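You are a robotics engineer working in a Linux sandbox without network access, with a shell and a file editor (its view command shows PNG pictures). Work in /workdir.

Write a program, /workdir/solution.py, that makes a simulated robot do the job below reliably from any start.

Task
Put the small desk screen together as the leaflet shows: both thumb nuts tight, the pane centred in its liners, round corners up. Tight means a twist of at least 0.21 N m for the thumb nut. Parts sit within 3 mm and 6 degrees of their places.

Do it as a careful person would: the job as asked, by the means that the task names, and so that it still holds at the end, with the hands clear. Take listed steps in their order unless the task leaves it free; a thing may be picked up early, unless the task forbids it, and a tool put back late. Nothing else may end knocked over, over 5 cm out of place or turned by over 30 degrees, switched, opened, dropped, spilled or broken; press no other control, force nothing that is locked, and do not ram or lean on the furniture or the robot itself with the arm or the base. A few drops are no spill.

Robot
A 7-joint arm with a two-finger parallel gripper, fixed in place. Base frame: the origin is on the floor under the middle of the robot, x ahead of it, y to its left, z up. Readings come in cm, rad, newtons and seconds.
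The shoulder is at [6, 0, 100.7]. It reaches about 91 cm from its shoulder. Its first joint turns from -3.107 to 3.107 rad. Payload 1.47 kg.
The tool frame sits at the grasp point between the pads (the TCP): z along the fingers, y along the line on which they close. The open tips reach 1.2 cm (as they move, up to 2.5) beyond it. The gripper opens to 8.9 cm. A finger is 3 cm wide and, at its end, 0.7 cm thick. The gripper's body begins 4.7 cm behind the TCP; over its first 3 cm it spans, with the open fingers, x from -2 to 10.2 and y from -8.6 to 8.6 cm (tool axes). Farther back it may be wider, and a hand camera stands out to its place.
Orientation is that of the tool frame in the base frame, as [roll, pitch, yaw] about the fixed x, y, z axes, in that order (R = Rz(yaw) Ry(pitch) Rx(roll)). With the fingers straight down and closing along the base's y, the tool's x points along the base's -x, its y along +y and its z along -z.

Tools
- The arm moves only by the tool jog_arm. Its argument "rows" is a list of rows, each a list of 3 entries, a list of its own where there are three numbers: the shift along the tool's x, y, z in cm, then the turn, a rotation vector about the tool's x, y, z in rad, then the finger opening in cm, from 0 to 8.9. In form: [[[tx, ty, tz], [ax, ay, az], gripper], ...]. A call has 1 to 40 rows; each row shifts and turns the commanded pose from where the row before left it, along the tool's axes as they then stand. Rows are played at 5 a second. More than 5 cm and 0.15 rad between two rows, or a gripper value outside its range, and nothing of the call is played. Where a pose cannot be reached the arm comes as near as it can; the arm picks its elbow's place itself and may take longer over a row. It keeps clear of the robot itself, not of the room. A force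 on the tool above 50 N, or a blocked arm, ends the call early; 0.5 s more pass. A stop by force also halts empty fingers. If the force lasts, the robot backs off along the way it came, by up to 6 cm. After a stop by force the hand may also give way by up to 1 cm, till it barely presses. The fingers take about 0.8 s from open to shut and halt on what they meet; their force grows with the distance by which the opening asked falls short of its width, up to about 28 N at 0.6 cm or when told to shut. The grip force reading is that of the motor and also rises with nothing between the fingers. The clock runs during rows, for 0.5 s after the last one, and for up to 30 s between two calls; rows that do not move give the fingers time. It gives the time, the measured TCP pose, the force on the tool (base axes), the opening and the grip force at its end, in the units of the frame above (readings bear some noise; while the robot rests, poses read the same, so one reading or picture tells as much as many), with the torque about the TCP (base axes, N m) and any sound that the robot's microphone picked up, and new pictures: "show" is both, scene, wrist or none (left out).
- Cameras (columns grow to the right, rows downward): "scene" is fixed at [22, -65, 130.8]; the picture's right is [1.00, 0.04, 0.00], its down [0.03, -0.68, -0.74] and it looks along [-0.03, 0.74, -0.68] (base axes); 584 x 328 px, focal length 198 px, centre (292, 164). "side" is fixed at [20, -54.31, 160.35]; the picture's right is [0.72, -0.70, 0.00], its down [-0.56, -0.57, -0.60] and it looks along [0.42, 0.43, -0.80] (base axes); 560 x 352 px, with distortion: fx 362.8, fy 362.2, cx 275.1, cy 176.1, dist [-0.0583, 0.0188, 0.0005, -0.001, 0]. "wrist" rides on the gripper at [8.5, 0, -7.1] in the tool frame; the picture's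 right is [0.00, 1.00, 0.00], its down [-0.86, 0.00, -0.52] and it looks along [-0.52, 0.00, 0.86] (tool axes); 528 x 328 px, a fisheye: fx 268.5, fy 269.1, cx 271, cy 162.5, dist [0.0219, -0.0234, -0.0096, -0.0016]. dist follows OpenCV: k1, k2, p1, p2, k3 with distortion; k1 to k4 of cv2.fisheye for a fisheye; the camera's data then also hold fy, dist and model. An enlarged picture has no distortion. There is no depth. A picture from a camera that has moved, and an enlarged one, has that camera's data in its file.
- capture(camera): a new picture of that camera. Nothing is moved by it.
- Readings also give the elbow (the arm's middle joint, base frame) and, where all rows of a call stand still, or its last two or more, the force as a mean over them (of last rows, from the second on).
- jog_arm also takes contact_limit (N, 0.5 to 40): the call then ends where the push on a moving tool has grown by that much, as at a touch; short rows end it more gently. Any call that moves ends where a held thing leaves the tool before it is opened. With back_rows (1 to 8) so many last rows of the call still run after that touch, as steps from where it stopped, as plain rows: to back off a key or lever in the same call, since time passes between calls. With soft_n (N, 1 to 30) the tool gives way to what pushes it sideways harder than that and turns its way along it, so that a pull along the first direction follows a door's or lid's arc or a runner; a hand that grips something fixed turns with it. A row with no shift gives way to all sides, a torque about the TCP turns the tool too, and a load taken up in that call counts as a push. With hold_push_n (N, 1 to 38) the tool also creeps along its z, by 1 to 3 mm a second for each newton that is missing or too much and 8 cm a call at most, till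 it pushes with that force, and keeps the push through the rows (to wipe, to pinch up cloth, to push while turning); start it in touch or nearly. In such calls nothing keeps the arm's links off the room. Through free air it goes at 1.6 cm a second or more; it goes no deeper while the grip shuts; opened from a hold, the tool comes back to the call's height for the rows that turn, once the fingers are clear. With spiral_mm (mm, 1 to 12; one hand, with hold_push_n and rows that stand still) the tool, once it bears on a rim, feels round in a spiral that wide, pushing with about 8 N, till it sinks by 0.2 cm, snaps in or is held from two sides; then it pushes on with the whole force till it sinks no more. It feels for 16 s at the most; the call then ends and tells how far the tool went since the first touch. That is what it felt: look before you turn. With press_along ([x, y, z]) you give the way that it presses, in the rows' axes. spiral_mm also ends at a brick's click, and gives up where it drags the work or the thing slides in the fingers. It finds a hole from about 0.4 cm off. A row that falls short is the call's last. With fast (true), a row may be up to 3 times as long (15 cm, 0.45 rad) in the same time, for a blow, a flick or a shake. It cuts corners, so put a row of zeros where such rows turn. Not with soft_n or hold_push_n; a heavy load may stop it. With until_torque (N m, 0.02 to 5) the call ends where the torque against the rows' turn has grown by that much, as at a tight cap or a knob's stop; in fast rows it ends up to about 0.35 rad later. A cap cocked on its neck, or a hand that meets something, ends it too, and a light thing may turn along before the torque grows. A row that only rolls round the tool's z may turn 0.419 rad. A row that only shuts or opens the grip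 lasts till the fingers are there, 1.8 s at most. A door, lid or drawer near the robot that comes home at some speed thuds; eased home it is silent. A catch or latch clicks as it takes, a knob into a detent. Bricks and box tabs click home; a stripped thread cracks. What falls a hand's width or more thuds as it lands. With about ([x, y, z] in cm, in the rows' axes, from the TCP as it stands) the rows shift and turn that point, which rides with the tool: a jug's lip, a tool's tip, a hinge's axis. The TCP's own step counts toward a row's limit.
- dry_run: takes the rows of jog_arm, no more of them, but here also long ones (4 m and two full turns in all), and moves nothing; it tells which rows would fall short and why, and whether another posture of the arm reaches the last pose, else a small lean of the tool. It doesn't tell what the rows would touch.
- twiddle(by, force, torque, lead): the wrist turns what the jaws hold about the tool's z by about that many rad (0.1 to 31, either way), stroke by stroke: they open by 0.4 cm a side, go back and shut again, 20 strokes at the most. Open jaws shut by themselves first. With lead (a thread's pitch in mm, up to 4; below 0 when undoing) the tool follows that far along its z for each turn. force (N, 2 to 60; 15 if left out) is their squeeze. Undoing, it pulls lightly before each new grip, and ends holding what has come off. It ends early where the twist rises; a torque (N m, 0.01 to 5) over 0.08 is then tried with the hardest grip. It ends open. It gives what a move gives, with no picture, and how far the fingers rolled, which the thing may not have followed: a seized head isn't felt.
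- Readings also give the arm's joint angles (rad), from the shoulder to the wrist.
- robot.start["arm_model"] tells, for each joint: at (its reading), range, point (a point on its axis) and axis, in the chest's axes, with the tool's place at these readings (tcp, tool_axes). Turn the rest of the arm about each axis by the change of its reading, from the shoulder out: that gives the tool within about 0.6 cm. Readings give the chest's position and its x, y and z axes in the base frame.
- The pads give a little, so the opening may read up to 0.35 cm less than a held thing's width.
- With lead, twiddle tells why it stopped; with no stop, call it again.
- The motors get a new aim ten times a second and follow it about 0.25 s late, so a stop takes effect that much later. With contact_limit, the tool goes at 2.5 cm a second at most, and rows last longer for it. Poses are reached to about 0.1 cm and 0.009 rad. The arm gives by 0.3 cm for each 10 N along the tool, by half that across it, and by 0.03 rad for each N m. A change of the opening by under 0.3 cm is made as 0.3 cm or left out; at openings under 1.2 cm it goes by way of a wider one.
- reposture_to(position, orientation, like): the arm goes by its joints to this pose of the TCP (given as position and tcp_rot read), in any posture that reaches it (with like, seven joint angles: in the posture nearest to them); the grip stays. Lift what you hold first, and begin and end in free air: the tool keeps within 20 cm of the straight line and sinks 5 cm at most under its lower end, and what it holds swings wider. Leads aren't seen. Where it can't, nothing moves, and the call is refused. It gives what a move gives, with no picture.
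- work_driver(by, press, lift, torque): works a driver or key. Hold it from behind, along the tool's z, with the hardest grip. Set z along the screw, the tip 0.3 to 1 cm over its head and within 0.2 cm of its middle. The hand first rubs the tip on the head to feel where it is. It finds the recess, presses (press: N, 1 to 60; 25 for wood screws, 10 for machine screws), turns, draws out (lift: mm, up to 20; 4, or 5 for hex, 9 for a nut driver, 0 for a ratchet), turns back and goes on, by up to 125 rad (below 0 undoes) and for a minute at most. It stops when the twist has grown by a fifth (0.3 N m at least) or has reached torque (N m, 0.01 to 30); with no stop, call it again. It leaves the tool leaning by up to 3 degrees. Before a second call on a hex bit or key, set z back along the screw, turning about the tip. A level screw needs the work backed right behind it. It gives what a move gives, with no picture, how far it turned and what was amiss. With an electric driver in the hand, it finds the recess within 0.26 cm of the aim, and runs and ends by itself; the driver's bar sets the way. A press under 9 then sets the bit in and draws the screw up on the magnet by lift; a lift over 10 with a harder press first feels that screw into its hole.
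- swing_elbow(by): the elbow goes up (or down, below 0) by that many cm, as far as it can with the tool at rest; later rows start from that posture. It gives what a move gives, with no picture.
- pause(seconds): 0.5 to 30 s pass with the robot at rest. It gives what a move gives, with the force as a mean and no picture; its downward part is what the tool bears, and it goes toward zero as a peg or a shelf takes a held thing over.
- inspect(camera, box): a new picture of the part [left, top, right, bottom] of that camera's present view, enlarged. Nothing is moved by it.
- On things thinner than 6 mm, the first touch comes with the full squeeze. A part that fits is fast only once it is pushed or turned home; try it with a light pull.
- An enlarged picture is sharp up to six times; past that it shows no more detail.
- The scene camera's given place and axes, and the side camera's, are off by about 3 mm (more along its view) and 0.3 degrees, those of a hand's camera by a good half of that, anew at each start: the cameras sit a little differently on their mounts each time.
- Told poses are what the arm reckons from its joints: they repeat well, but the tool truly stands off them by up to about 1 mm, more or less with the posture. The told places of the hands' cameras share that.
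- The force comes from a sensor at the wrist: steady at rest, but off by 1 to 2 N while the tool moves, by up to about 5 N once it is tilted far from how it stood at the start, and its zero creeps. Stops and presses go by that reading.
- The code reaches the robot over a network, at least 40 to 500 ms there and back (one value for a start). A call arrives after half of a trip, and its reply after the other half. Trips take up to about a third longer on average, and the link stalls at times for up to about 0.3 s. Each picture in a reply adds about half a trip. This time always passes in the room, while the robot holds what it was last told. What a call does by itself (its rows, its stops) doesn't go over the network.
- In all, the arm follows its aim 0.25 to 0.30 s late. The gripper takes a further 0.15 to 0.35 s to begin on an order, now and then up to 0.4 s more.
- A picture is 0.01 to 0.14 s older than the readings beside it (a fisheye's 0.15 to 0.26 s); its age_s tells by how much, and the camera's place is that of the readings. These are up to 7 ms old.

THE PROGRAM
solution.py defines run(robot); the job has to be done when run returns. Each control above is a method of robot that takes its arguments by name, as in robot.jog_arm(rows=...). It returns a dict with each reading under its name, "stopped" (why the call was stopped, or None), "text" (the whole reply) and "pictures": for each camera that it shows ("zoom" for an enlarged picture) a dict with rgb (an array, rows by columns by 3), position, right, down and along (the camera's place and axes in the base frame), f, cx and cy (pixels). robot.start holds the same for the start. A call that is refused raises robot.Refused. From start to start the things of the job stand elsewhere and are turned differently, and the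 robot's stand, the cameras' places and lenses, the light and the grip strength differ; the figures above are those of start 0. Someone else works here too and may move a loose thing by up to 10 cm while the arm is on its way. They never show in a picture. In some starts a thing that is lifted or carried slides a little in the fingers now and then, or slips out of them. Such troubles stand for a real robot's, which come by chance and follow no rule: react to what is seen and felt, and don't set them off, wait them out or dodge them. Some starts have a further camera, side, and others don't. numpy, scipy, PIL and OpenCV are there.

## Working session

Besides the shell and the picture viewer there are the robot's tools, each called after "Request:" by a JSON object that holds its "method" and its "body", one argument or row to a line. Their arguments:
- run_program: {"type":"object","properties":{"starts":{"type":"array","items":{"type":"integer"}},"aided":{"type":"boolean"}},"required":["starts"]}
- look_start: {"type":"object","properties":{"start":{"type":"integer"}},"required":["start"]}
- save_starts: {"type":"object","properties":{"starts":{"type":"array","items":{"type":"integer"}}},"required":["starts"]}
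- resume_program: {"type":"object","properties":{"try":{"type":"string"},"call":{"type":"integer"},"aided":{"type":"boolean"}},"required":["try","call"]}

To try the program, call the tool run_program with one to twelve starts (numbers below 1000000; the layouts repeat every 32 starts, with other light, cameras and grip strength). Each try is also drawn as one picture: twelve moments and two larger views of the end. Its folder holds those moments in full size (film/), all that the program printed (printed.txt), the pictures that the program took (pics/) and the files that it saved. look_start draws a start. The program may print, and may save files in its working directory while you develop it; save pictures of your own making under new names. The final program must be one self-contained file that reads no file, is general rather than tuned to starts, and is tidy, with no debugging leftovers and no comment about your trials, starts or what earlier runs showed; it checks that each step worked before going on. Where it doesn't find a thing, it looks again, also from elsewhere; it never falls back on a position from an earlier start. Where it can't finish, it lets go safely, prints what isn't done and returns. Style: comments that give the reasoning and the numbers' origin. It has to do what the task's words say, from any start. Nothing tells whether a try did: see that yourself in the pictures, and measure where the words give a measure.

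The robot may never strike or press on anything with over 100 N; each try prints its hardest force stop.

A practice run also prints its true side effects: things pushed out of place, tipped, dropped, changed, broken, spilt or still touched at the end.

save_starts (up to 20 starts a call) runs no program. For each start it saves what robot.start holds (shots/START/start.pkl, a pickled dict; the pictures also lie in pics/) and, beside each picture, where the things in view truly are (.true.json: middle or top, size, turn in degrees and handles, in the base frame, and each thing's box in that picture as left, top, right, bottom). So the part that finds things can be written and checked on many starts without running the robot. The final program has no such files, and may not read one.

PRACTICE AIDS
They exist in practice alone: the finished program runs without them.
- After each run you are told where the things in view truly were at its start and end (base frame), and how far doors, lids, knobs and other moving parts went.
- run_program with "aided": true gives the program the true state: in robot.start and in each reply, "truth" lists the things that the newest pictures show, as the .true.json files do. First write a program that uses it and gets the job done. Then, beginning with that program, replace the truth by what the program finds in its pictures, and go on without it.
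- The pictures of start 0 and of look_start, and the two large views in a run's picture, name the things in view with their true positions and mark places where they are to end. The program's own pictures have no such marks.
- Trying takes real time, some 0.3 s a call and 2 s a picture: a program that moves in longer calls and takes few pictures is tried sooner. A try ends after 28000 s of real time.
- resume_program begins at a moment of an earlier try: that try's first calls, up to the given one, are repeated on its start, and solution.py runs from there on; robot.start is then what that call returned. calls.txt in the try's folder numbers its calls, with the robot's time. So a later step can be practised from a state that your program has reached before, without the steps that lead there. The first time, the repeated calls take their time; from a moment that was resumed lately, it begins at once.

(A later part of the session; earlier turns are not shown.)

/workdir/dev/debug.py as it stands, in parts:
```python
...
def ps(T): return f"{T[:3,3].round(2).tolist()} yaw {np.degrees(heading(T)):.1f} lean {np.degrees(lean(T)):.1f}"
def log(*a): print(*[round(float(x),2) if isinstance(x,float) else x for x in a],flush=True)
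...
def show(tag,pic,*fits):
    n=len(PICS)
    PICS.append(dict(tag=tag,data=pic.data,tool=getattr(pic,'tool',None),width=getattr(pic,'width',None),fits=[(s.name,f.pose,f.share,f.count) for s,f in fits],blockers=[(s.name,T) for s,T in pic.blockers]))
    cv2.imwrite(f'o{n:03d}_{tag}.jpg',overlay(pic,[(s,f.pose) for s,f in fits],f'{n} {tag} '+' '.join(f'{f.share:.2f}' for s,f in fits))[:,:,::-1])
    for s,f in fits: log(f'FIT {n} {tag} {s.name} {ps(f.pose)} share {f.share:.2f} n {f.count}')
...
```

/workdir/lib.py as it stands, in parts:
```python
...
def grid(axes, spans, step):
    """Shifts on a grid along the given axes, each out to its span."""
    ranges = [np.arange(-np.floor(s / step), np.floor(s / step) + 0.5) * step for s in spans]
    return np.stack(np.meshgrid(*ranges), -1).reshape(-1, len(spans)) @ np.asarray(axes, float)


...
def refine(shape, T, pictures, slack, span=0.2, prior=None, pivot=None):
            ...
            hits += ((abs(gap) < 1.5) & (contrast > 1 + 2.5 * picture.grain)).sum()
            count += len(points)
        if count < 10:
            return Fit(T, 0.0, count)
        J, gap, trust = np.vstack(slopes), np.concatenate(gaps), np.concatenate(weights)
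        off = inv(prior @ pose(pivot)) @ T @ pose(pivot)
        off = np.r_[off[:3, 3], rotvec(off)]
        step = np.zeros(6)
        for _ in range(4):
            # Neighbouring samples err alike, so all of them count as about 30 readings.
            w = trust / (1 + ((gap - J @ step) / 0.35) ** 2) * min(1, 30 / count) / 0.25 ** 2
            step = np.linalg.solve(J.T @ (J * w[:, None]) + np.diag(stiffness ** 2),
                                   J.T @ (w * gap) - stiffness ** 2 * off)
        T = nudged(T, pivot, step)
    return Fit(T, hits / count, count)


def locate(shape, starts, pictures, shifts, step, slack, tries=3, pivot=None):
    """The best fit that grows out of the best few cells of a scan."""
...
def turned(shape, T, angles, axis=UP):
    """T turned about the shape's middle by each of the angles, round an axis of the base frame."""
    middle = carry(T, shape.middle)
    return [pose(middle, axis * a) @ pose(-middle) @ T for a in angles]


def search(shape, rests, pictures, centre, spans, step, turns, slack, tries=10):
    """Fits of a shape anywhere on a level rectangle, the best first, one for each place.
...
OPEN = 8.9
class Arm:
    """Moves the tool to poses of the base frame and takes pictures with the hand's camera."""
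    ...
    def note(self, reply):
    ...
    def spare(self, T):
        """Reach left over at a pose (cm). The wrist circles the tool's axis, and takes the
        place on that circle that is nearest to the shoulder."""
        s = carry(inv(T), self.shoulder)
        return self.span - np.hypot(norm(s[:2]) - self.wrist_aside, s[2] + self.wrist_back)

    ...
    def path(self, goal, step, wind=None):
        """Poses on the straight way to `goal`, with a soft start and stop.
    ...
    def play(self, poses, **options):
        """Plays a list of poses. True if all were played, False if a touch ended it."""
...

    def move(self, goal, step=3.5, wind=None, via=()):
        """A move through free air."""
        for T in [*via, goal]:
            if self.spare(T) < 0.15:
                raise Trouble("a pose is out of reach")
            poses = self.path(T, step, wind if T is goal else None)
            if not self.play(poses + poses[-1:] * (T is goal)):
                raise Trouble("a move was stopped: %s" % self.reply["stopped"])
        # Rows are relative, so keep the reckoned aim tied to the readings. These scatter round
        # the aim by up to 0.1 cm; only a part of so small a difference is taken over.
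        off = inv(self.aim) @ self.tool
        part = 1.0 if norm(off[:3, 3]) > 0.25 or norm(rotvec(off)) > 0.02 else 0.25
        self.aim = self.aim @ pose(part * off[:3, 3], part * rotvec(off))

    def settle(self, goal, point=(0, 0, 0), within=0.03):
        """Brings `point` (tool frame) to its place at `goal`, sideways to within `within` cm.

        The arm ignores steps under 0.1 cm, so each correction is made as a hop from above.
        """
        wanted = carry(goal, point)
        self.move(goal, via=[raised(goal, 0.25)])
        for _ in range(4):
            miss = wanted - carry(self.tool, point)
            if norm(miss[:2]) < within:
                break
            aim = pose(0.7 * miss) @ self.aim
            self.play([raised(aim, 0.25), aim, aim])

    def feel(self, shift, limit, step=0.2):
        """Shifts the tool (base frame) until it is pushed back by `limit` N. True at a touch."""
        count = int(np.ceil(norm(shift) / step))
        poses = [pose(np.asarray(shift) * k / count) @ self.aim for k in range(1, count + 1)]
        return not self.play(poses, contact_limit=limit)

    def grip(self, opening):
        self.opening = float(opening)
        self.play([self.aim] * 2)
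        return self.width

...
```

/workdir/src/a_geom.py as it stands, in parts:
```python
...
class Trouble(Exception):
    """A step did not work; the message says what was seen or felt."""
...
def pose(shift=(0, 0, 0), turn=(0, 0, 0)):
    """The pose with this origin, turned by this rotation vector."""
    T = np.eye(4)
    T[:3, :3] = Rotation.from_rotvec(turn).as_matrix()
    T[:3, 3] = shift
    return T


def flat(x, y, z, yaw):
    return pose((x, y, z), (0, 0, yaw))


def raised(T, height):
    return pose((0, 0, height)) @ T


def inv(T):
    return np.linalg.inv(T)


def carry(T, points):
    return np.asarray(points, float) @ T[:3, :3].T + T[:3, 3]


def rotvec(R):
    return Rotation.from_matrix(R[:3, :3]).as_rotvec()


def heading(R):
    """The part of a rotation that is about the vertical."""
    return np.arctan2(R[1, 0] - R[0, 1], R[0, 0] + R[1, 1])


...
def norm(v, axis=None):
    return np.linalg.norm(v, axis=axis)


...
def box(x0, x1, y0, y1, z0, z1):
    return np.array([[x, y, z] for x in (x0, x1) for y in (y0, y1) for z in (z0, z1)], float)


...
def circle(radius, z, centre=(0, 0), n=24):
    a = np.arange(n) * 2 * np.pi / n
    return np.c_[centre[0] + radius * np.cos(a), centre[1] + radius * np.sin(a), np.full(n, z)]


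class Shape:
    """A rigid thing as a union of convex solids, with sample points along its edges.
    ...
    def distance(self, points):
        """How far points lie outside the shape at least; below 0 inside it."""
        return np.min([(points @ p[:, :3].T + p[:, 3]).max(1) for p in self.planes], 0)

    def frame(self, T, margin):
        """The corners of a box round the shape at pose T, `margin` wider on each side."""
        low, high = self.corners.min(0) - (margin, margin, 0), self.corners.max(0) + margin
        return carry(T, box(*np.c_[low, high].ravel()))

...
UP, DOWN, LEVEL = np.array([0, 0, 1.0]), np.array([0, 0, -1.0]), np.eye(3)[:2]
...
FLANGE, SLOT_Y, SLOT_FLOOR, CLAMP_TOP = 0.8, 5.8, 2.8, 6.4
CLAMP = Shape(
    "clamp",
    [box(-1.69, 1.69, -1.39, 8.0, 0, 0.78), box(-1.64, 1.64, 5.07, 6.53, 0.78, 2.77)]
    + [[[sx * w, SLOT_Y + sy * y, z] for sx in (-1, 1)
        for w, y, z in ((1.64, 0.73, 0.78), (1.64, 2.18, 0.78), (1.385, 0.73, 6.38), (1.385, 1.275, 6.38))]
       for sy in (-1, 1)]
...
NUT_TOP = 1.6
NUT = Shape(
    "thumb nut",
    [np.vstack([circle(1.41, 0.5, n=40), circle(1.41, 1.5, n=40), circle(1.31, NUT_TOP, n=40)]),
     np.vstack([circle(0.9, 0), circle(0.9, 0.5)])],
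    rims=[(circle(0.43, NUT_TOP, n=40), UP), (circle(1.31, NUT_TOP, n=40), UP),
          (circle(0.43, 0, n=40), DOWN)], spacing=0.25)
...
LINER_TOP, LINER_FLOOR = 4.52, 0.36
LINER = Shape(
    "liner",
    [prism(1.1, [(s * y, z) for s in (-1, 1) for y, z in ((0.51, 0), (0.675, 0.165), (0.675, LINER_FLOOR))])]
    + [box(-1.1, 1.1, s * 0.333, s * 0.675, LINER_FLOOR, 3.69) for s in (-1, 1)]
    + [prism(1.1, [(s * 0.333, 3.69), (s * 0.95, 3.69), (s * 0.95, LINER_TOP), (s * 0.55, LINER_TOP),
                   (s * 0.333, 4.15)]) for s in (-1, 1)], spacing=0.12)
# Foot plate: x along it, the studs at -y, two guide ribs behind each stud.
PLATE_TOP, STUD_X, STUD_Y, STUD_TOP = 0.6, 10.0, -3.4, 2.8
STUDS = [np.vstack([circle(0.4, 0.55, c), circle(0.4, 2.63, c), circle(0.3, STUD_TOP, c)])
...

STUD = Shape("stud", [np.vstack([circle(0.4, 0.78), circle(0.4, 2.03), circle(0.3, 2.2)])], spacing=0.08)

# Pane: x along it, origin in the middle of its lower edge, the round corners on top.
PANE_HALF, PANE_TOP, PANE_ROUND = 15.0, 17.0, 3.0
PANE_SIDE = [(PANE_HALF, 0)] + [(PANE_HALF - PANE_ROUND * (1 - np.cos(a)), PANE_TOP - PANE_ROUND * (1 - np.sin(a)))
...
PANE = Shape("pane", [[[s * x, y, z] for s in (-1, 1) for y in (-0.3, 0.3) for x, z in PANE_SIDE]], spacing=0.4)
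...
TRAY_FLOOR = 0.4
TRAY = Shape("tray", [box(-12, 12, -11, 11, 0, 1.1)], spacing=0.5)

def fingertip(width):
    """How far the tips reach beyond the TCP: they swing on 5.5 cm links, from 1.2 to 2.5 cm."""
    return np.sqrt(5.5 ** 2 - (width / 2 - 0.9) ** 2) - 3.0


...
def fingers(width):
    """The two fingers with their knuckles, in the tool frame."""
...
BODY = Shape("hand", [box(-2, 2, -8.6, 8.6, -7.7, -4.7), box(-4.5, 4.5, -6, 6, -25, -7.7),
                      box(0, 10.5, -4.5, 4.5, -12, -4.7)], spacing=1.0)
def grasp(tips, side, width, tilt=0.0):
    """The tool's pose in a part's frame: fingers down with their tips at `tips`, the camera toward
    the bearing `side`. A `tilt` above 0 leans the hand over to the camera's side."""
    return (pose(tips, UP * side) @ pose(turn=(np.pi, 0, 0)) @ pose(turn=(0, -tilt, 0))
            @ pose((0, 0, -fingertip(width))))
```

View /workdir/v.png

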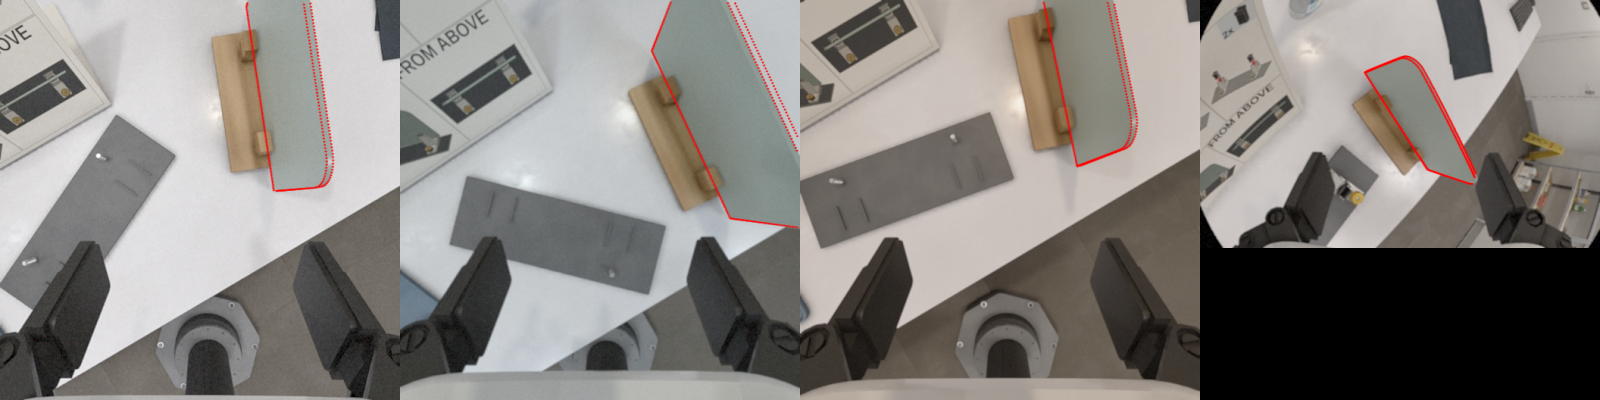

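```bash
cd /workdir; python3 - <<'E'
s=open('src/a_geom.py').read()
a=s.index('PLATE_TOP, STUD_X');b=s.index('STUD = Shape')
s=s[:a]+'''PLATE_TOP, STUD_X, STUD_Y = 0.6, 10.0, -3.39
SEATS = [flat(s * STUD_X, STUD_Y, PLATE_TOP, 0) for s in (-1, 1)]
STUD_TOP = 2.2
PIN = np.vstack([circle(0.4, 0), circle(0.4, 2.03), circle(0.3, STUD_TOP)])
PLATE = Shape(
    "foot plate",
    [box(-16.96, 16.96, -5.87, 5.87, 0, PLATE_TOP)] + [carry(seat, PIN) for seat in SEATS]
    + [carry(seat, box(s * 1.84, s * 2.17, 3.64, 7.86, 0, 0.27)) for seat in SEATS for s in (-1, 1)],
    spacing=0.3)

# The part of a stud that stands out of a clamp, in the clamp's frame.
STUD = Shape("stud", [np.maximum(PIN, (-1, -1, FLANGE))], spacing=0.08)
'''+s[s.index('\n# Pane: x along'):]
s=s.replace('''def fingertip(width):''','''def joined(name, parts):
    """(shape, pose) pairs as one shape."""
    return Shape(name, [carry(T, solid) for shape, T in parts for solid in shape.solids], spacing=0.25)


def fingertip(width):''')
open('src/a_geom.py','w').write(s)

s=open('src/c_arm.py').read()
s=s.replace('''    def move(self, goal, step=3.5, wind=None, via=()):
        """A move through free air."""
        for T in [*via, goal]:
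            if self.spare(T) < 0.15:
                raise Trouble("a pose is out of reach")
            poses = self.path(T, step, wind if T is goal else None)
            if not self.play(poses + poses[-1:] * (T is goal)):
''','''    def move(self, goal, via=(), wind=None, guard=None):
        """A move through free air; with `guard` it is slow, and a push of that many N ends it."""
        options = {"contact_limit": guard} if guard else {}
        for T in [*via, goal]:
            if self.spare(T) < 0.15:
                raise Trouble("a pose is out of reach")
            poses = self.path(T, 0.5 if guard else 3.5, wind)
            if not self.play(poses + poses[-1:] * (T is goal), **options):
''')
s=s.replace("self.move(goal, via=[raised(goal, 0.25)])","self.move(raised(goal, 0.25), guard=8)\n        self.play([pose(wanted - carry(raised(self.tool, -0.25), point)) @ raised(self.aim, -0.25)] * 2)")
s=s.replace("        for _ in range(4):\n            miss","        for _ in range(3):\n            miss")
s=s.replace('''    def grip(self''','''    def spiral(self, push, width):
        """Feels round on a rim, `width` mm wide, until the held part sinks; then pushes it home."""
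        down = self.tool[:3, :3].T @ DOWN
        self.note(self.robot.jog_arm(rows=[[[0, 0, 0], [0, 0, 0], self.opening]] * 10, hold_push_n=push,
                                     spiral_mm=width, press_along=down.tolist()))
        self.aim = self.tool.copy()

    def grip(self''')
open('src/c_arm.py','w').write(s)
E
cat > src/d_scene.py <<'E'


# ------------------------------------------------------------------ finding things

DESK = 75.0
RESTING = (2, 2, 0.25, 0.004, 0.004, 0.3)
SURE = 0.68


class Thing:
    def __init__(self, shape, T):
        self.shape, self.pose = shape, T

    def middle(self):
        return carry(self.pose, self.shape.middle)


class Scene:
    """What is known of the desk: the big things, the loose parts and the parts that are mounted."""

    def __init__(self, arm):
        self.arm = arm
        self.plate = self.tray = self.pane = None
        self.loose, self.mounted, self.ruled_out = [], [], []
        self.load = None

    def assembly(self):
        return joined(PLATE.name, [(PLATE, np.eye(4))] + self.mounted)

    def room(self, tool, opening, but=None):
        """Distance from the hand at this pose to the nearest known thing."""
        things = [(t.shape, t.pose) for t in self.loose + [self.pane] if t is not None and t is not but]
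        things += [(shape, self.plate @ T) for shape, T in self.mounted]
        points = [carry(inv(tool) @ T, shape.points[::3]) for shape, T in things
                  if norm(carry(T, shape.middle) - tool[:3, 3]) < shape.radius + 18]
        if not points:
            return 9.0
        return min(part.distance(np.vstack(points)).min() for part in (fingers(round(opening, 1)), BODY))

    def picture(self, points=None, blockers=()):
        """A picture, with what the hand holds among the things that hide others."""
        if self.load:
            blockers = [*blockers, (self.load.shape, self.arm.tool @ inv(self.load.pose))]
        return self.arm.picture(points, blockers)

    def travel(self, goal, wind=None):
        """Goes to `goal` up, across and down: over the small things, and if need be over the pane."""
        arm = self.arm
        for height in (9.5, 20):
            via = []
            for T in (arm.aim, goal):
                lowest = carry(T, fingers(round(arm.width, 1)).corners)[:, 2].min()
                if self.load:
                    lowest = min(lowest, carry(T @ inv(self.load.pose), self.load.shape.corners)[:, 2].min())
                high = raised(T, max(0, DESK + height - lowest))
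                while arm.spare(high) < 0.5:
                    high = pose(pose(turn=UP * arm.bearing(T))[:3, 0] * -0.5) @ high
                via.append(high)
            if norm(via[0][:3, 3] - arm.aim[:3, 3]) > 0.3:
                arm.move(via[0], guard=None if height > 10 else None)
            if min(self.room(T, arm.width) for T in arm.path(via[1], 3.5, wind)) > 1.0:
                break
        arm.move(goal, via=via[1:] if norm(via[1][:3, 3] - goal[:3, 3]) > 0.1 else (), wind=wind)

    def view(self, target, distance, side=None, slant=0.0):
        """Aims the camera at `target` from the bearing `side`, `slant` off the vertical.

        Where that is out of reach, the camera looks from a place nearer to the robot.
        """
        arm = self.arm
        outward = arm.bearing(pose(target))
        way = pose(turn=UP * (outward if side is None else side))
        eye = target + carry(way, (distance * np.sin(slant), 0, distance * np.cos(slant)))
        while True:
            along = (target - eye) / norm(target - eye)
            right = np.cross(along, way[:3, 0])
            right /= norm(right)
            camera = pose(eye)
            camera[:3, :3] = np.c_[right, np.cross(along, right), along]
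            if arm.spare(camera @ inv(arm.mount)) > 1.0:
                break
            eye = eye - (np.cos(outward), np.sin(outward), 0.3)
        self.travel(camera @ inv(arm.mount))

    def sweep(self):
        """Wide pictures of the desk within reach, each with the middle of what it shows."""
        for bearing, across in ((0, 0), (-0.65, 1), (0.5, 0), (-0.4, 0), (0.6, -1), (-0.9, 1), (0, 1), (0.9, 0)):
            reach = 70 if across else 57
            target = np.r_[self.arm.shoulder[:2] + reach * np.array([np.cos(bearing), np.sin(bearing)]), DESK]
            if across:
                self.view(target + 6 * UP, 42, bearing + across * 2.2, 0.65)
            else:
                self.view(target, 42)
            yield target, self.picture()

    def find_big(self, *shapes):
        """Poses of big things; each is found in a wide picture and confirmed from another place."""
        found = {}
        for target, wide in self.sweep():
            for shape in shapes:
                if shape in found:
                    continue
                turns = np.pi if shape in (TRAY, PANE) else 2 * np.pi
                rest = pose(UP * {PANE: 1.2, TRAY: 0}.get(shape, 0.2))
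                fit = search(shape, [rest], [wide], target, (28, 40), 1.5, turns, RESTING, 5)[0]
                show(shape.name, wide, (shape, fit))  # DEV
                if fit.share > 0.6:
                    fit = self.confirm(shape, fit.pose)
                    if fit.share > SURE:
                        found[shape] = fit.pose
            if len(found) == len(shapes):
                return [found[shape] for shape in shapes]
        raise Trouble("not found: " + ", ".join(shape.name for shape in shapes if shape not in found))

    def facing(self, T):
        """The bearing of that side of an upright pane which is turned to the robot's front."""
        front = np.r_[self.arm.shoulder[:2] + (30, 0), 0] - T[:3, 3]
        return heading(T) + np.pi / 2 * np.sign(T[:2, 1] @ front[:2])

    def confirm(self, shape, T):
        if shape is PANE:
            self.view(carry(T, shape.middle), 34, self.facing(T), 0.7)
        else:
            self.view(carry(T, shape.middle), 33)
        picture = self.picture(shape.frame(T, 1.5))
        starts = turned(shape, T, [-0.04, 0, 0.04] + [np.pi] * (shape not in (TRAY, PANE)))
        fit = locate(shape, starts, [picture], grid(LEVEL, (1.5, 1.5), 0.4), 0.4, RESTING)
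        show(shape.name, picture, (shape, fit))  # DEV
        fit.picture = picture
        return fit

    def survey(self):
        self.plate, self.tray, pane = self.find_big(PLATE, TRAY, PANE)
        self.pane = Thing(PANE, pane)

    def find_plate(self):
        self.plate, = self.find_big(self.assembly())

    def find_parts(self):
        """Lists the loose parts on the tray."""
        centre = carry(self.tray, (0, 0, TRAY_FLOOR))
        self.view(centre, 30)
        picture = self.picture(TRAY.frame(self.tray, 1))
        self.loose = []
        for shape, step, turns in ((CLAMP, 0.6, 2 * np.pi), (NUT, 0.3, 0), (LINER, 0.3, np.pi)):
            missing = 2 - sum(other is shape for other, _ in self.mounted)
            if not missing:
                continue
            rest = pose(-shape.middle * (1, 1, 0))
            fits = search(shape, [rest], [picture], centre, (14, 14), step, turns, RESTING)
            show(shape.name, picture, *[(shape, f) for f in fits[:missing]])  # DEV
            self.loose += [Thing(shape, fit.pose) for fit in fits[:missing] if fit.share > SURE]

    def next_loose(self, shape):
        for attempt in range(2):
            for thing in self.loose:
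                if thing.shape is shape:
                    return thing
            if not attempt:
                self.find_parts()
        raise Trouble("no %s was found" % shape.name)
E
cat > src/e_job.py <<'E'


# ------------------------------------------------------------------ the job

HELD = np.array([0.5, 0.25, 0.5, 0.008, 0.15, 0.008])
POCKET = pose((0, SLOT_Y, SLOT_FLOOR))
PANE_HOME = pose((0, STUD_Y + SLOT_Y, PLATE_TOP + SLOT_FLOOR + LINER_FLOOR))
THREAD, PITCH, TIGHT = 0.75, 0.125, 0.3
QUARTER = np.pi / 2


class Job:
    def __init__(self, robot):
        self.robot = robot
        self.arm = Arm(robot)
        self.scene = Scene(self.arm)
        self.width = 0.0

    @property
    def hold(self):
        """The tool's pose in the frame of the part that it holds."""
        return self.scene.load.pose

    def reachable(self, tool, lift):
        return min(self.arm.spare(tool), self.arm.spare(raised(tool, lift))) > 0.7

    # ---- taking a part

    def check_hold(self):
        """Measures how the part sits in the fingers."""
        arm, load = self.arm, self.scene.load
        shape, T = load.shape, arm.tool @ inv(load.pose)
        if abs(arm.width - self.width) > 0.4:
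            raise Trouble("the %s is not between the fingers" % shape.name)
        picture = arm.picture(carry(arm.tool, box(-4, 9, -4, 4, -1, 3)) if shape is PANE else shape.frame(T, 0.9))
        axes = abs(load.pose[:3, :3])
        slack = np.r_[axes @ HELD[:3], axes @ HELD[3:]]
        if shape is PANE:
            slack[0] = 0.01
        starts = [arm.tool @ pose((0, 0, 1.5), (0, a, 0)) @ pose((0, 0, -1.5)) @ inv(load.pose)
                  for a in (-0.2, -0.1, 0, 0.1, 0.2)]
        fit = locate(shape, starts, [picture], grid(T[:3, :3].T, 1.8 * slack[:3], 0.15), 0.15, slack,
                     pivot=carry(load.pose, (0, 0, 1.5)))
        show('held', picture, (shape, fit))  # DEV
        if fit.share < 0.6:
            raise Trouble("the %s is not seen in the fingers" % shape.name)
        d = inv(load.pose) @ inv(fit.pose) @ picture.tool; log('   in hand change', d[:3, 3], np.degrees(rotvec(d)))  # DEV
        load.pose = inv(fit.pose) @ picture.tool

    def fetch(self, shape, grasps, width, clear):
        """Takes a loose part. `grasps` are (cost, tool pose in the part's frame) pairs."""
        arm, scene = self.arm, self.scene
        opening = width + 1.2
        for _ in range(6):
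            thing = scene.next_loose(shape)
            options = [(cost + 2 * max(0, 0.6 - scene.room(thing.pose @ G, opening, thing))
                        + 0.05 * abs(np.cos(arm.wind(thing.pose @ G) / 2)), k)
                       for k, (cost, G) in enumerate(grasps) if self.reachable(thing.pose @ G, clear + 1)]
            if not options:
                raise Trouble("the %s cannot be reached" % shape.name)
            G = grasps[min(options)[1]][1]
            arm.opening = opening
            scene.travel(raised(thing.pose @ G, clear))
            picture = scene.picture(shape.frame(thing.pose, 1.5))
            slack = (1, 1, 0.15, 0.004, 0.004, 0.001 if shape is NUT else 0.2)
            starts = turned(shape, thing.pose, [0] if shape is NUT else [-0.1, 0, 0.1])
            fit = locate(shape, starts, [picture], grid(LEVEL, (1, 1), 0.2), 0.2, slack)
            show(shape.name, picture, (shape, fit))  # DEV
            if fit.share > SURE:
                break
            scene.loose = []
        else:
            raise Trouble("the %s was not where it had been seen" % shape.name)
        scene.loose.remove(thing)
        self.take(shape, fit.pose, G, width, clear)

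    def take(self, shape, T, G, width, clear):
        arm = self.arm
        arm.move(raised(T @ G, clear))
        arm.move(T @ G, guard=6)
        arm.grip(0)
        self.width, self.scene.load = width, Thing(shape, inv(T) @ arm.tool)
        self.check_hold()

    def let_go(self, rise):
        arm = self.arm
        arm.grip(self.width + 1.0)
        self.scene.load = None
        goal = raised(arm.aim, rise)
        while arm.spare(goal) < 0.3:
            goal = raised(goal, -0.3)
        arm.move(goal)

    # ---- putting a part in

    def two_views(self, hover, aside, points, blockers=()):
        """Pictures of a place from both sides of a hovering pose, with the hand turned as it will
        be when it puts the part in: the camera's error is then the same for part and place."""
        pictures = []
        for side in (1, -1):
            T = hover @ pose((0, side * aside, 0))
            while self.arm.spare(T) < 0.4:
                T = T @ pose((0, -0.3 * side, 0))
            if pictures:
                self.arm.move(T)
            else:
                self.scene.travel(T)
            pictures.append(self.scene.picture(points, blockers))
        return pictures

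    def measure(self, shape, T, pictures, pivot, span=0.6, turn=0.03, least=SURE):
        fit = locate(shape, [T], pictures, grid(LEVEL, (span, span), 0.15), 0.15,
                     (span, span, 0.3, 0.004, 0.004, turn), pivot=pivot)
        for picture in pictures: show('at_' + shape.name, picture, (shape, fit))  # DEV
        log('   vs expected', ps(inv(T) @ fit.pose))  # DEV
        if fit.share < least:
            raise Trouble("the %s is not where it was" % shape.name)
        return fit.pose

    def lower(self, home, entry, push, within):
        """Lowers the held part to `home`; it begins to engage `entry` cm above it."""
        arm = self.arm
        self.check_hold()
        goal = home @ self.hold
        arm.move(raised(goal, arm.aim[2, 3] - goal[2, 3]))
        arm.settle(raised(goal, entry + 0.6), inv(self.hold)[:3, 3])
        arm.feel(DOWN * (entry + 1.0), 4, 0.15)
        log('TOUCH left', arm.tool[2, 3] - goal[2, 3])  # DEV
        if arm.tool[2, 3] - goal[2, 3] > within:
            arm.spiral(push, 3)
            log('SPIRAL left', arm.tool[:3, 3] - goal[:3, 3])  # DEV
        if arm.tool[2, 3] - goal[2, 3] > within:
            raise Trouble("the %s does not go in" % self.scene.load.shape.name)

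    def check_place(self, shape, home, picture, slide=0.3):
        """How a part that was let go sits, against its `home`."""
        starts = [raised(home, h) for h in np.arange(-0.15, 1.6, 0.15)]
        slack = (0.3, 0.3, 1, 0.02, 0.02, 0.001 if shape is NUT else 0.05)
        fit = locate(shape, starts, [picture], grid(LEVEL, (slide, slide), 0.15), 0.15, slack)
        show('placed', picture, (shape, fit))  # DEV
        off = inv(home) @ fit.pose
        log('   PLACED off', ps(off))  # DEV
        if fit.share < 0.6:
            raise Trouble("the %s is not seen in its place" % shape.name)
        return off

    # ---- the leaflet's steps

    def mount_clamp(self, seat):
        arm, scene = self.arm, self.scene
        if not scene.load:
            grasps = [(abs(t), grasp((0, 5.7, 1.5), -QUARTER, 3.3, t)) for t in np.arange(-0.2, 0.5, 0.02)]
            self.fetch(CLAMP, [g for g in grasps if self.reachable(scene.plate @ seat @ g[1], 3.7)], 3.3, 6)
        place = scene.plate @ seat
        pictures = self.two_views(raised(place @ self.hold, 3.5), 3.5, carry(place, box(-4, 4, -3, 9, 0, 3)))
        scene.plate = self.measure(PLATE, scene.plate, pictures, carry(seat, 2 * UP))
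        home = scene.plate @ seat
        self.lower(home, STUD_TOP, 8, 0.5)
        self.let_go(6.5)
        off = self.check_place(CLAMP, home, scene.picture(CLAMP.frame(home, 1)))
        if norm(off[:3, 3]) > 0.3 or norm(rotvec(off)) > 0.04:
            raise Trouble("the clamp does not lie flat between its ribs")
        scene.mounted.append((CLAMP, seat))

    def lean_in(self, T, side, lift):
        """The least tilt toward the robot, about a part's origin, that brings a tool pose in reach."""
        axis = pose(turn=UP * self.arm.bearing(T))[:3, 1]
        for tilt in np.arange(0, 0.1, 0.005):
            leaned = pose(T[:3, 3], -axis * tilt) @ pose(-T[:3, 3]) @ T @ side
            if self.reachable(leaned, lift):
                break
        return leaned

    def mount_nut(self, seat):
        arm, scene = self.arm, self.scene
        if not scene.load:
            self.fetch(NUT, [(abs(t), grasp((0, 0, 0.6), a, 2.8, t)) for a in np.arange(12) * np.pi / 6
                             for t in (0, 0.1, 0.2)], 2.8, 3.5)
        clamp = scene.plate @ seat
        side = -QUARTER if clamp[0, 1] > 0 else QUARTER
        scene.load.pose = pose(turn=UP * (side - np.arctan2(self.hold[1, 0], self.hold[0, 0]))) @ self.hold
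        hover = raised(clamp @ self.hold, 7.2)
        while arm.spare(hover) < 1.0:
            hover = pose((-0.3, 0, 0)) @ hover
        pictures = self.two_views(hover, 3, carry(clamp, box(-3.5, 3.5, -3, 3, 0, 2.5)))
        clamp = self.measure(CLAMP, clamp, pictures, (0, 0, 1), least=0.55)
        for picture in pictures:
            picture.blockers.append((CLAMP, raised(clamp, -0.25)))
        stud = self.measure(STUD, clamp, pictures, (0, 0, 2), 0.15, 0.001, least=0.55)
        home = raised(stud, FLANGE + THREAD)
        tilted = self.lean_in(home, self.hold, 1.6)
        self.lower(tilted @ inv(self.hold), STUD_TOP - FLANGE - THREAD, 5, 0.3)
        axis = flat(*carry(arm.tool, (0, 0, fingertip(2.8) + 0.6))[:2], home[2, 3], 0)
        self.let_go(0)
        self.screw_down(axis)
        arm.move(raised(arm.aim, 3.5))
        home = raised(clamp, FLANGE)
        off = self.check_place(NUT, home, scene.picture(NUT.frame(home, 1.5), [(CLAMP, raised(clamp, -0.25))]), 0.45)
        if off[2, 3] > 0.3:
            raise Trouble("the thumb nut is not down on its clamp")
        scene.mounted.append((NUT, seat @ pose(UP * FLANGE)))

    def screw_down(self, axis):
        """Turns a nut until it is tight; `axis` is its pose where the thread begins."""
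        arm = self.arm
        stroke, rolled = 1.8, 0.0
        bearing = arm.bearing(axis)
        wind = stroke + 0.3 if arm.wind(arm.tool) < np.pi else 2 * np.pi - 0.3
        while rolled < 2 * THREAD / PITCH * 2 * np.pi:
            sunk = min(THREAD, rolled / (2 * np.pi) * PITCH)
            G = grasp((0, 0, NUT_TOP - 0.6), bearing + np.pi + wind, 2.8)
            arm.opening = 3.8
            arm.move(self.lean_in(raised(axis, -sunk), G, 0), wind=wind)
            reply = arm.note(self.robot.twiddle(by=stroke, lead=10 * PITCH, torque=TIGHT))
            arm.aim = arm.tool.copy()
            if "twist at the wrist rose" in reply["text"]:
                arm.opening = 3.8
                return
            rolled += stroke
        raise Trouble("the thumb nut does not get tight")

    def mount_liner(self, seat):
        arm, scene = self.arm, self.scene
        home = scene.plate @ seat @ POCKET
        side = -QUARTER if home[0, 1] > 0 else QUARTER
        if not scene.load:
            tilt = next((t for t in np.arange(0, 0.4, 0.02)
                         if self.reachable(home @ grasp((0, 0, 3.8), side, 2.2, t), 4.8)), 0.4)
            self.fetch(LINER, [(t - tilt, grasp((0, 0, 3.8 + 1.3 * t), a, 2.2, t)) for a in (-QUARTER, QUARTER)
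                               for t in tilt + np.arange(0, 0.2, 0.04)], 2.2, 3.5)
        if self.hold[1, 0] * side < 0:
            scene.load.pose = pose(turn=UP * np.pi) @ self.hold
        clamp = scene.plate @ seat
        pictures = self.two_views(raised(home @ self.hold, 5.2), 3.2, carry(clamp, box(-2.5, 2.5, 2, 8.5, 1, 7)),
                                  [(NUT, raised(clamp, FLANGE))])
        clamp = self.measure(CLAMP, clamp, pictures, (0, SLOT_Y, 6), least=0.6)
        home = clamp @ POCKET
        self.lower(home, CLAMP_TOP - SLOT_FLOOR, 12, 0.4)
        self.let_go(3)
        off = self.check_place(LINER, home, scene.picture(LINER.frame(home, 1.5), [(CLAMP, clamp)]))
        if off[2, 3] > 0.2:
            raise Trouble("the liner is not down in its clamp")
        scene.mounted.append((LINER, seat @ POCKET))

    def pane_grasps(self):
        """Grasps on the middle of the top edge, as deep as the hand's body allows."""
        for tilt in np.arange(0, 0.9, 0.04):
            body = carry(grasp((0, 0, 0), 0, 0.6, tilt), BODY.corners)[:, 2].min()
            depth = min(body - 1.2, 5.0)
            for side in (0, np.pi):
                back = min(depth, 2.0) * np.tan(tilt) * np.cos(side)
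                yield tilt, grasp((-back, 0, PANE_TOP - depth), side, 0.6, tilt)

    def pane_turn(self, G):
        """The pane's home for a grasp: of its two ways round, the one that is easier to reach."""
        homes = [self.scene.plate @ PANE_HOME @ pose(turn=UP * a) for a in (0, np.pi)]
        return max(homes, key=lambda home: self.arm.spare(raised(home @ G, 5)))

    def take_pane(self, T, lift):
        arm, scene = self.arm, self.scene
        options = [(tilt, k, G) for k, (tilt, G) in enumerate(self.pane_grasps())
                   if self.reachable(T @ G, lift) and self.reachable(self.pane_turn(G) @ G, 5)]
        if not options:
            raise Trouble("the pane cannot be reached")
        G = min(options)[2]
        clear = PANE_TOP + 1 - carry(G, fingers(3.5).corners)[:, 2].min()
        arm.opening = 3.5
        above = raised(T @ G, clear)
        scene.travel(above @ pose((0, 2.5, 0)) if arm.spare(above @ pose((0, 2.5, 0))) > 0.4 else above @ pose((0, -2.5, 0)))
        picture = scene.picture()
        fit = locate(PANE, turned(PANE, T, (-0.02, 0, 0.02)), [picture], grid(T[:3, :2].T, (0.5, 0.6), 0.2), 0.2,
                     (0.3, 0.5, 0.1, 0.02, 0.004, 0.03))
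        show('pane_near', picture, (PANE, fit))  # DEV
        log('   vs expected', ps(inv(T) @ fit.pose), 'tilt', min(options)[0])  # DEV
        if fit.share < 0.5:
            raise Trouble("the pane is not where it was")
        T = T @ pose((0, 0, 0))
        scene.pane = None
        self.take(PANE, fit.pose, G, 0.6, clear)

    def mount_pane(self, _):
        arm, scene = self.arm, self.scene
        if not scene.load:
            fit = scene.confirm(PANE, scene.pane.pose)
            if fit.share < SURE:
                fit.pose, = scene.find_big(PANE)
            self.take_pane(fit.pose, 6)
            arm.move(raised(arm.aim, 5), guard=15)
            arm.note(self.robot.pause(seconds=1))  # DEV
            self.check_hold()
        home = self.pane_turn(self.hold)
        holders = joined("assembly", scene.mounted)
        hover = raised(home @ self.hold, 6.5)
        inward = [T for T in (arm.aim, hover)]
        for k, T in enumerate(inward):
            T = raised(T, hover[2, 3] - T[2, 3])
            T[:2, 3] -= (T[:2, 3] - arm.shoulder[:2]) * max(0, 1 - 48 / norm(T[:2, 3] - arm.shoulder[:2]))
            inward[k] = T
        arm.move(inward[1], via=inward[:1])
        while arm.spare(hover) < 0.8:
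            hover = pose((-0.3, 0, 0)) @ hover
        pictures = self.two_views(hover, 4.5, holders.frame(scene.plate, 1))
        scene.plate = self.measure(holders, scene.plate, pictures, (0, 2.4, 7), least=0.5)
        home = self.pane_turn(self.hold)
        self.lower(home, LINER_TOP - LINER_FLOOR, 12, 0.8)
        self.let_go(7)
        for _ in range(4):
            scene.pane = Thing(PANE, home)
            arm.opening = OPEN
            scene.view(carry(home, (0, 0, 5)), 36, scene.facing(home), 0.8)
            picture = scene.picture(np.vstack([PANE.frame(home, 2), PLATE.frame(scene.plate, 1)]))
            picture.blockers.append((holders, scene.plate))
            fit = locate(PANE, [home], [picture], grid(home[:3, [0, 2]].T, (3, 1), 0.3), 0.3, (3, 0.2, 0.5, 0.02, 0.03, 0.01))
            picture.blockers[-1] = (PANE, fit.pose)
            plate = self.measure(scene.assembly(), scene.plate, [picture], (0, 2.4, 3), least=0.5)
            show('pane_in', picture, (PANE, fit))  # DEV
            off = inv(home) @ scene.plate @ inv(plate) @ fit.pose
            log('   PANE off', ps(off), np.degrees(rotvec(off)))  # DEV
            break

    def recover(self):
        arm, scene = self.arm, self.scene
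        raise Trouble("no recovery yet")

    def carry_out(self, step, seat):
        for attempt in range(5):
            try:
                return step(seat)
            except Trouble as trouble:
                print("Trouble: %s" % trouble)
                self.recover()


def run(robot):
    job = Job(robot)
    job.scene.survey()
    for step in (job.mount_clamp, job.mount_nut, job.mount_liner):
        for seat in SEATS:
            job.carry_out(step, seat)
    job.carry_out(job.mount_pane, None)
E
cat > dev/resume.py <<'E'

def run(robot):
    job = Job(robot); scene = job.scene
    scene.mounted = [(sh, seat @ T) for sh, T in ((CLAMP, np.eye(4)), (NUT, pose(UP * FLANGE)), (LINER, POCKET)) for seat in SEATS][:STAGE]
    scene.plate, scene.tray, pane = scene.find_big(scene.assembly(), TRAY, PANE)
    scene.pane = Thing(PANE, pane)
    for step, seat in ([(st, seat) for st in (job.mount_clamp, job.mount_nut, job.mount_liner) for seat in SEATS] + [(job.mount_pane, None)])[STAGE:]:
        job.carry_out(step, seat)
E
cat > build.sh <<'E'
#!/bin/sh
# build.sh dev | stage N | final
cd /workdir
cat src/a_geom.py src/b_vision.py src/c_arm.py src/d_scene.py src/e_job.py > lib.py
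case $1 in
 dev) cat lib.py dev/debug.py > solution.py;;
 stage) (cat lib.py; echo "STAGE=$2"; cat dev/resume.py dev/debug.py) > solution.py;;
 final) grep -v '# DEV$' lib.py > solution.py;;
esac
python3 -m py_compile solution.py && wc -l solution.py
E
./build.sh stage 6; tail -8 runs/013_start2/calls.txt
cat > lg.sh <<'E'
#!/bin/sh
sed 's/the force on the tool changed by as much.*got/contact/; s/q3,7=/q/; s/; the commanded pose is now the measured one//' /workdir/runs/$1/log.txt | cut -c1-${2:-200} | grep -v '^ *File\|~~~\|\^^^'
E
chmod +x lg.sh
```

```text
1188 solution.py
197 657.4 s jog_arm
198 657.6 s inspect
199 659.4 s jog_arm
200 660.5 s jog_arm
201 660.7 s inspect
202 662.9 s jog_arm
203 669.2 s jog_arm
204 669.5 s capture
```

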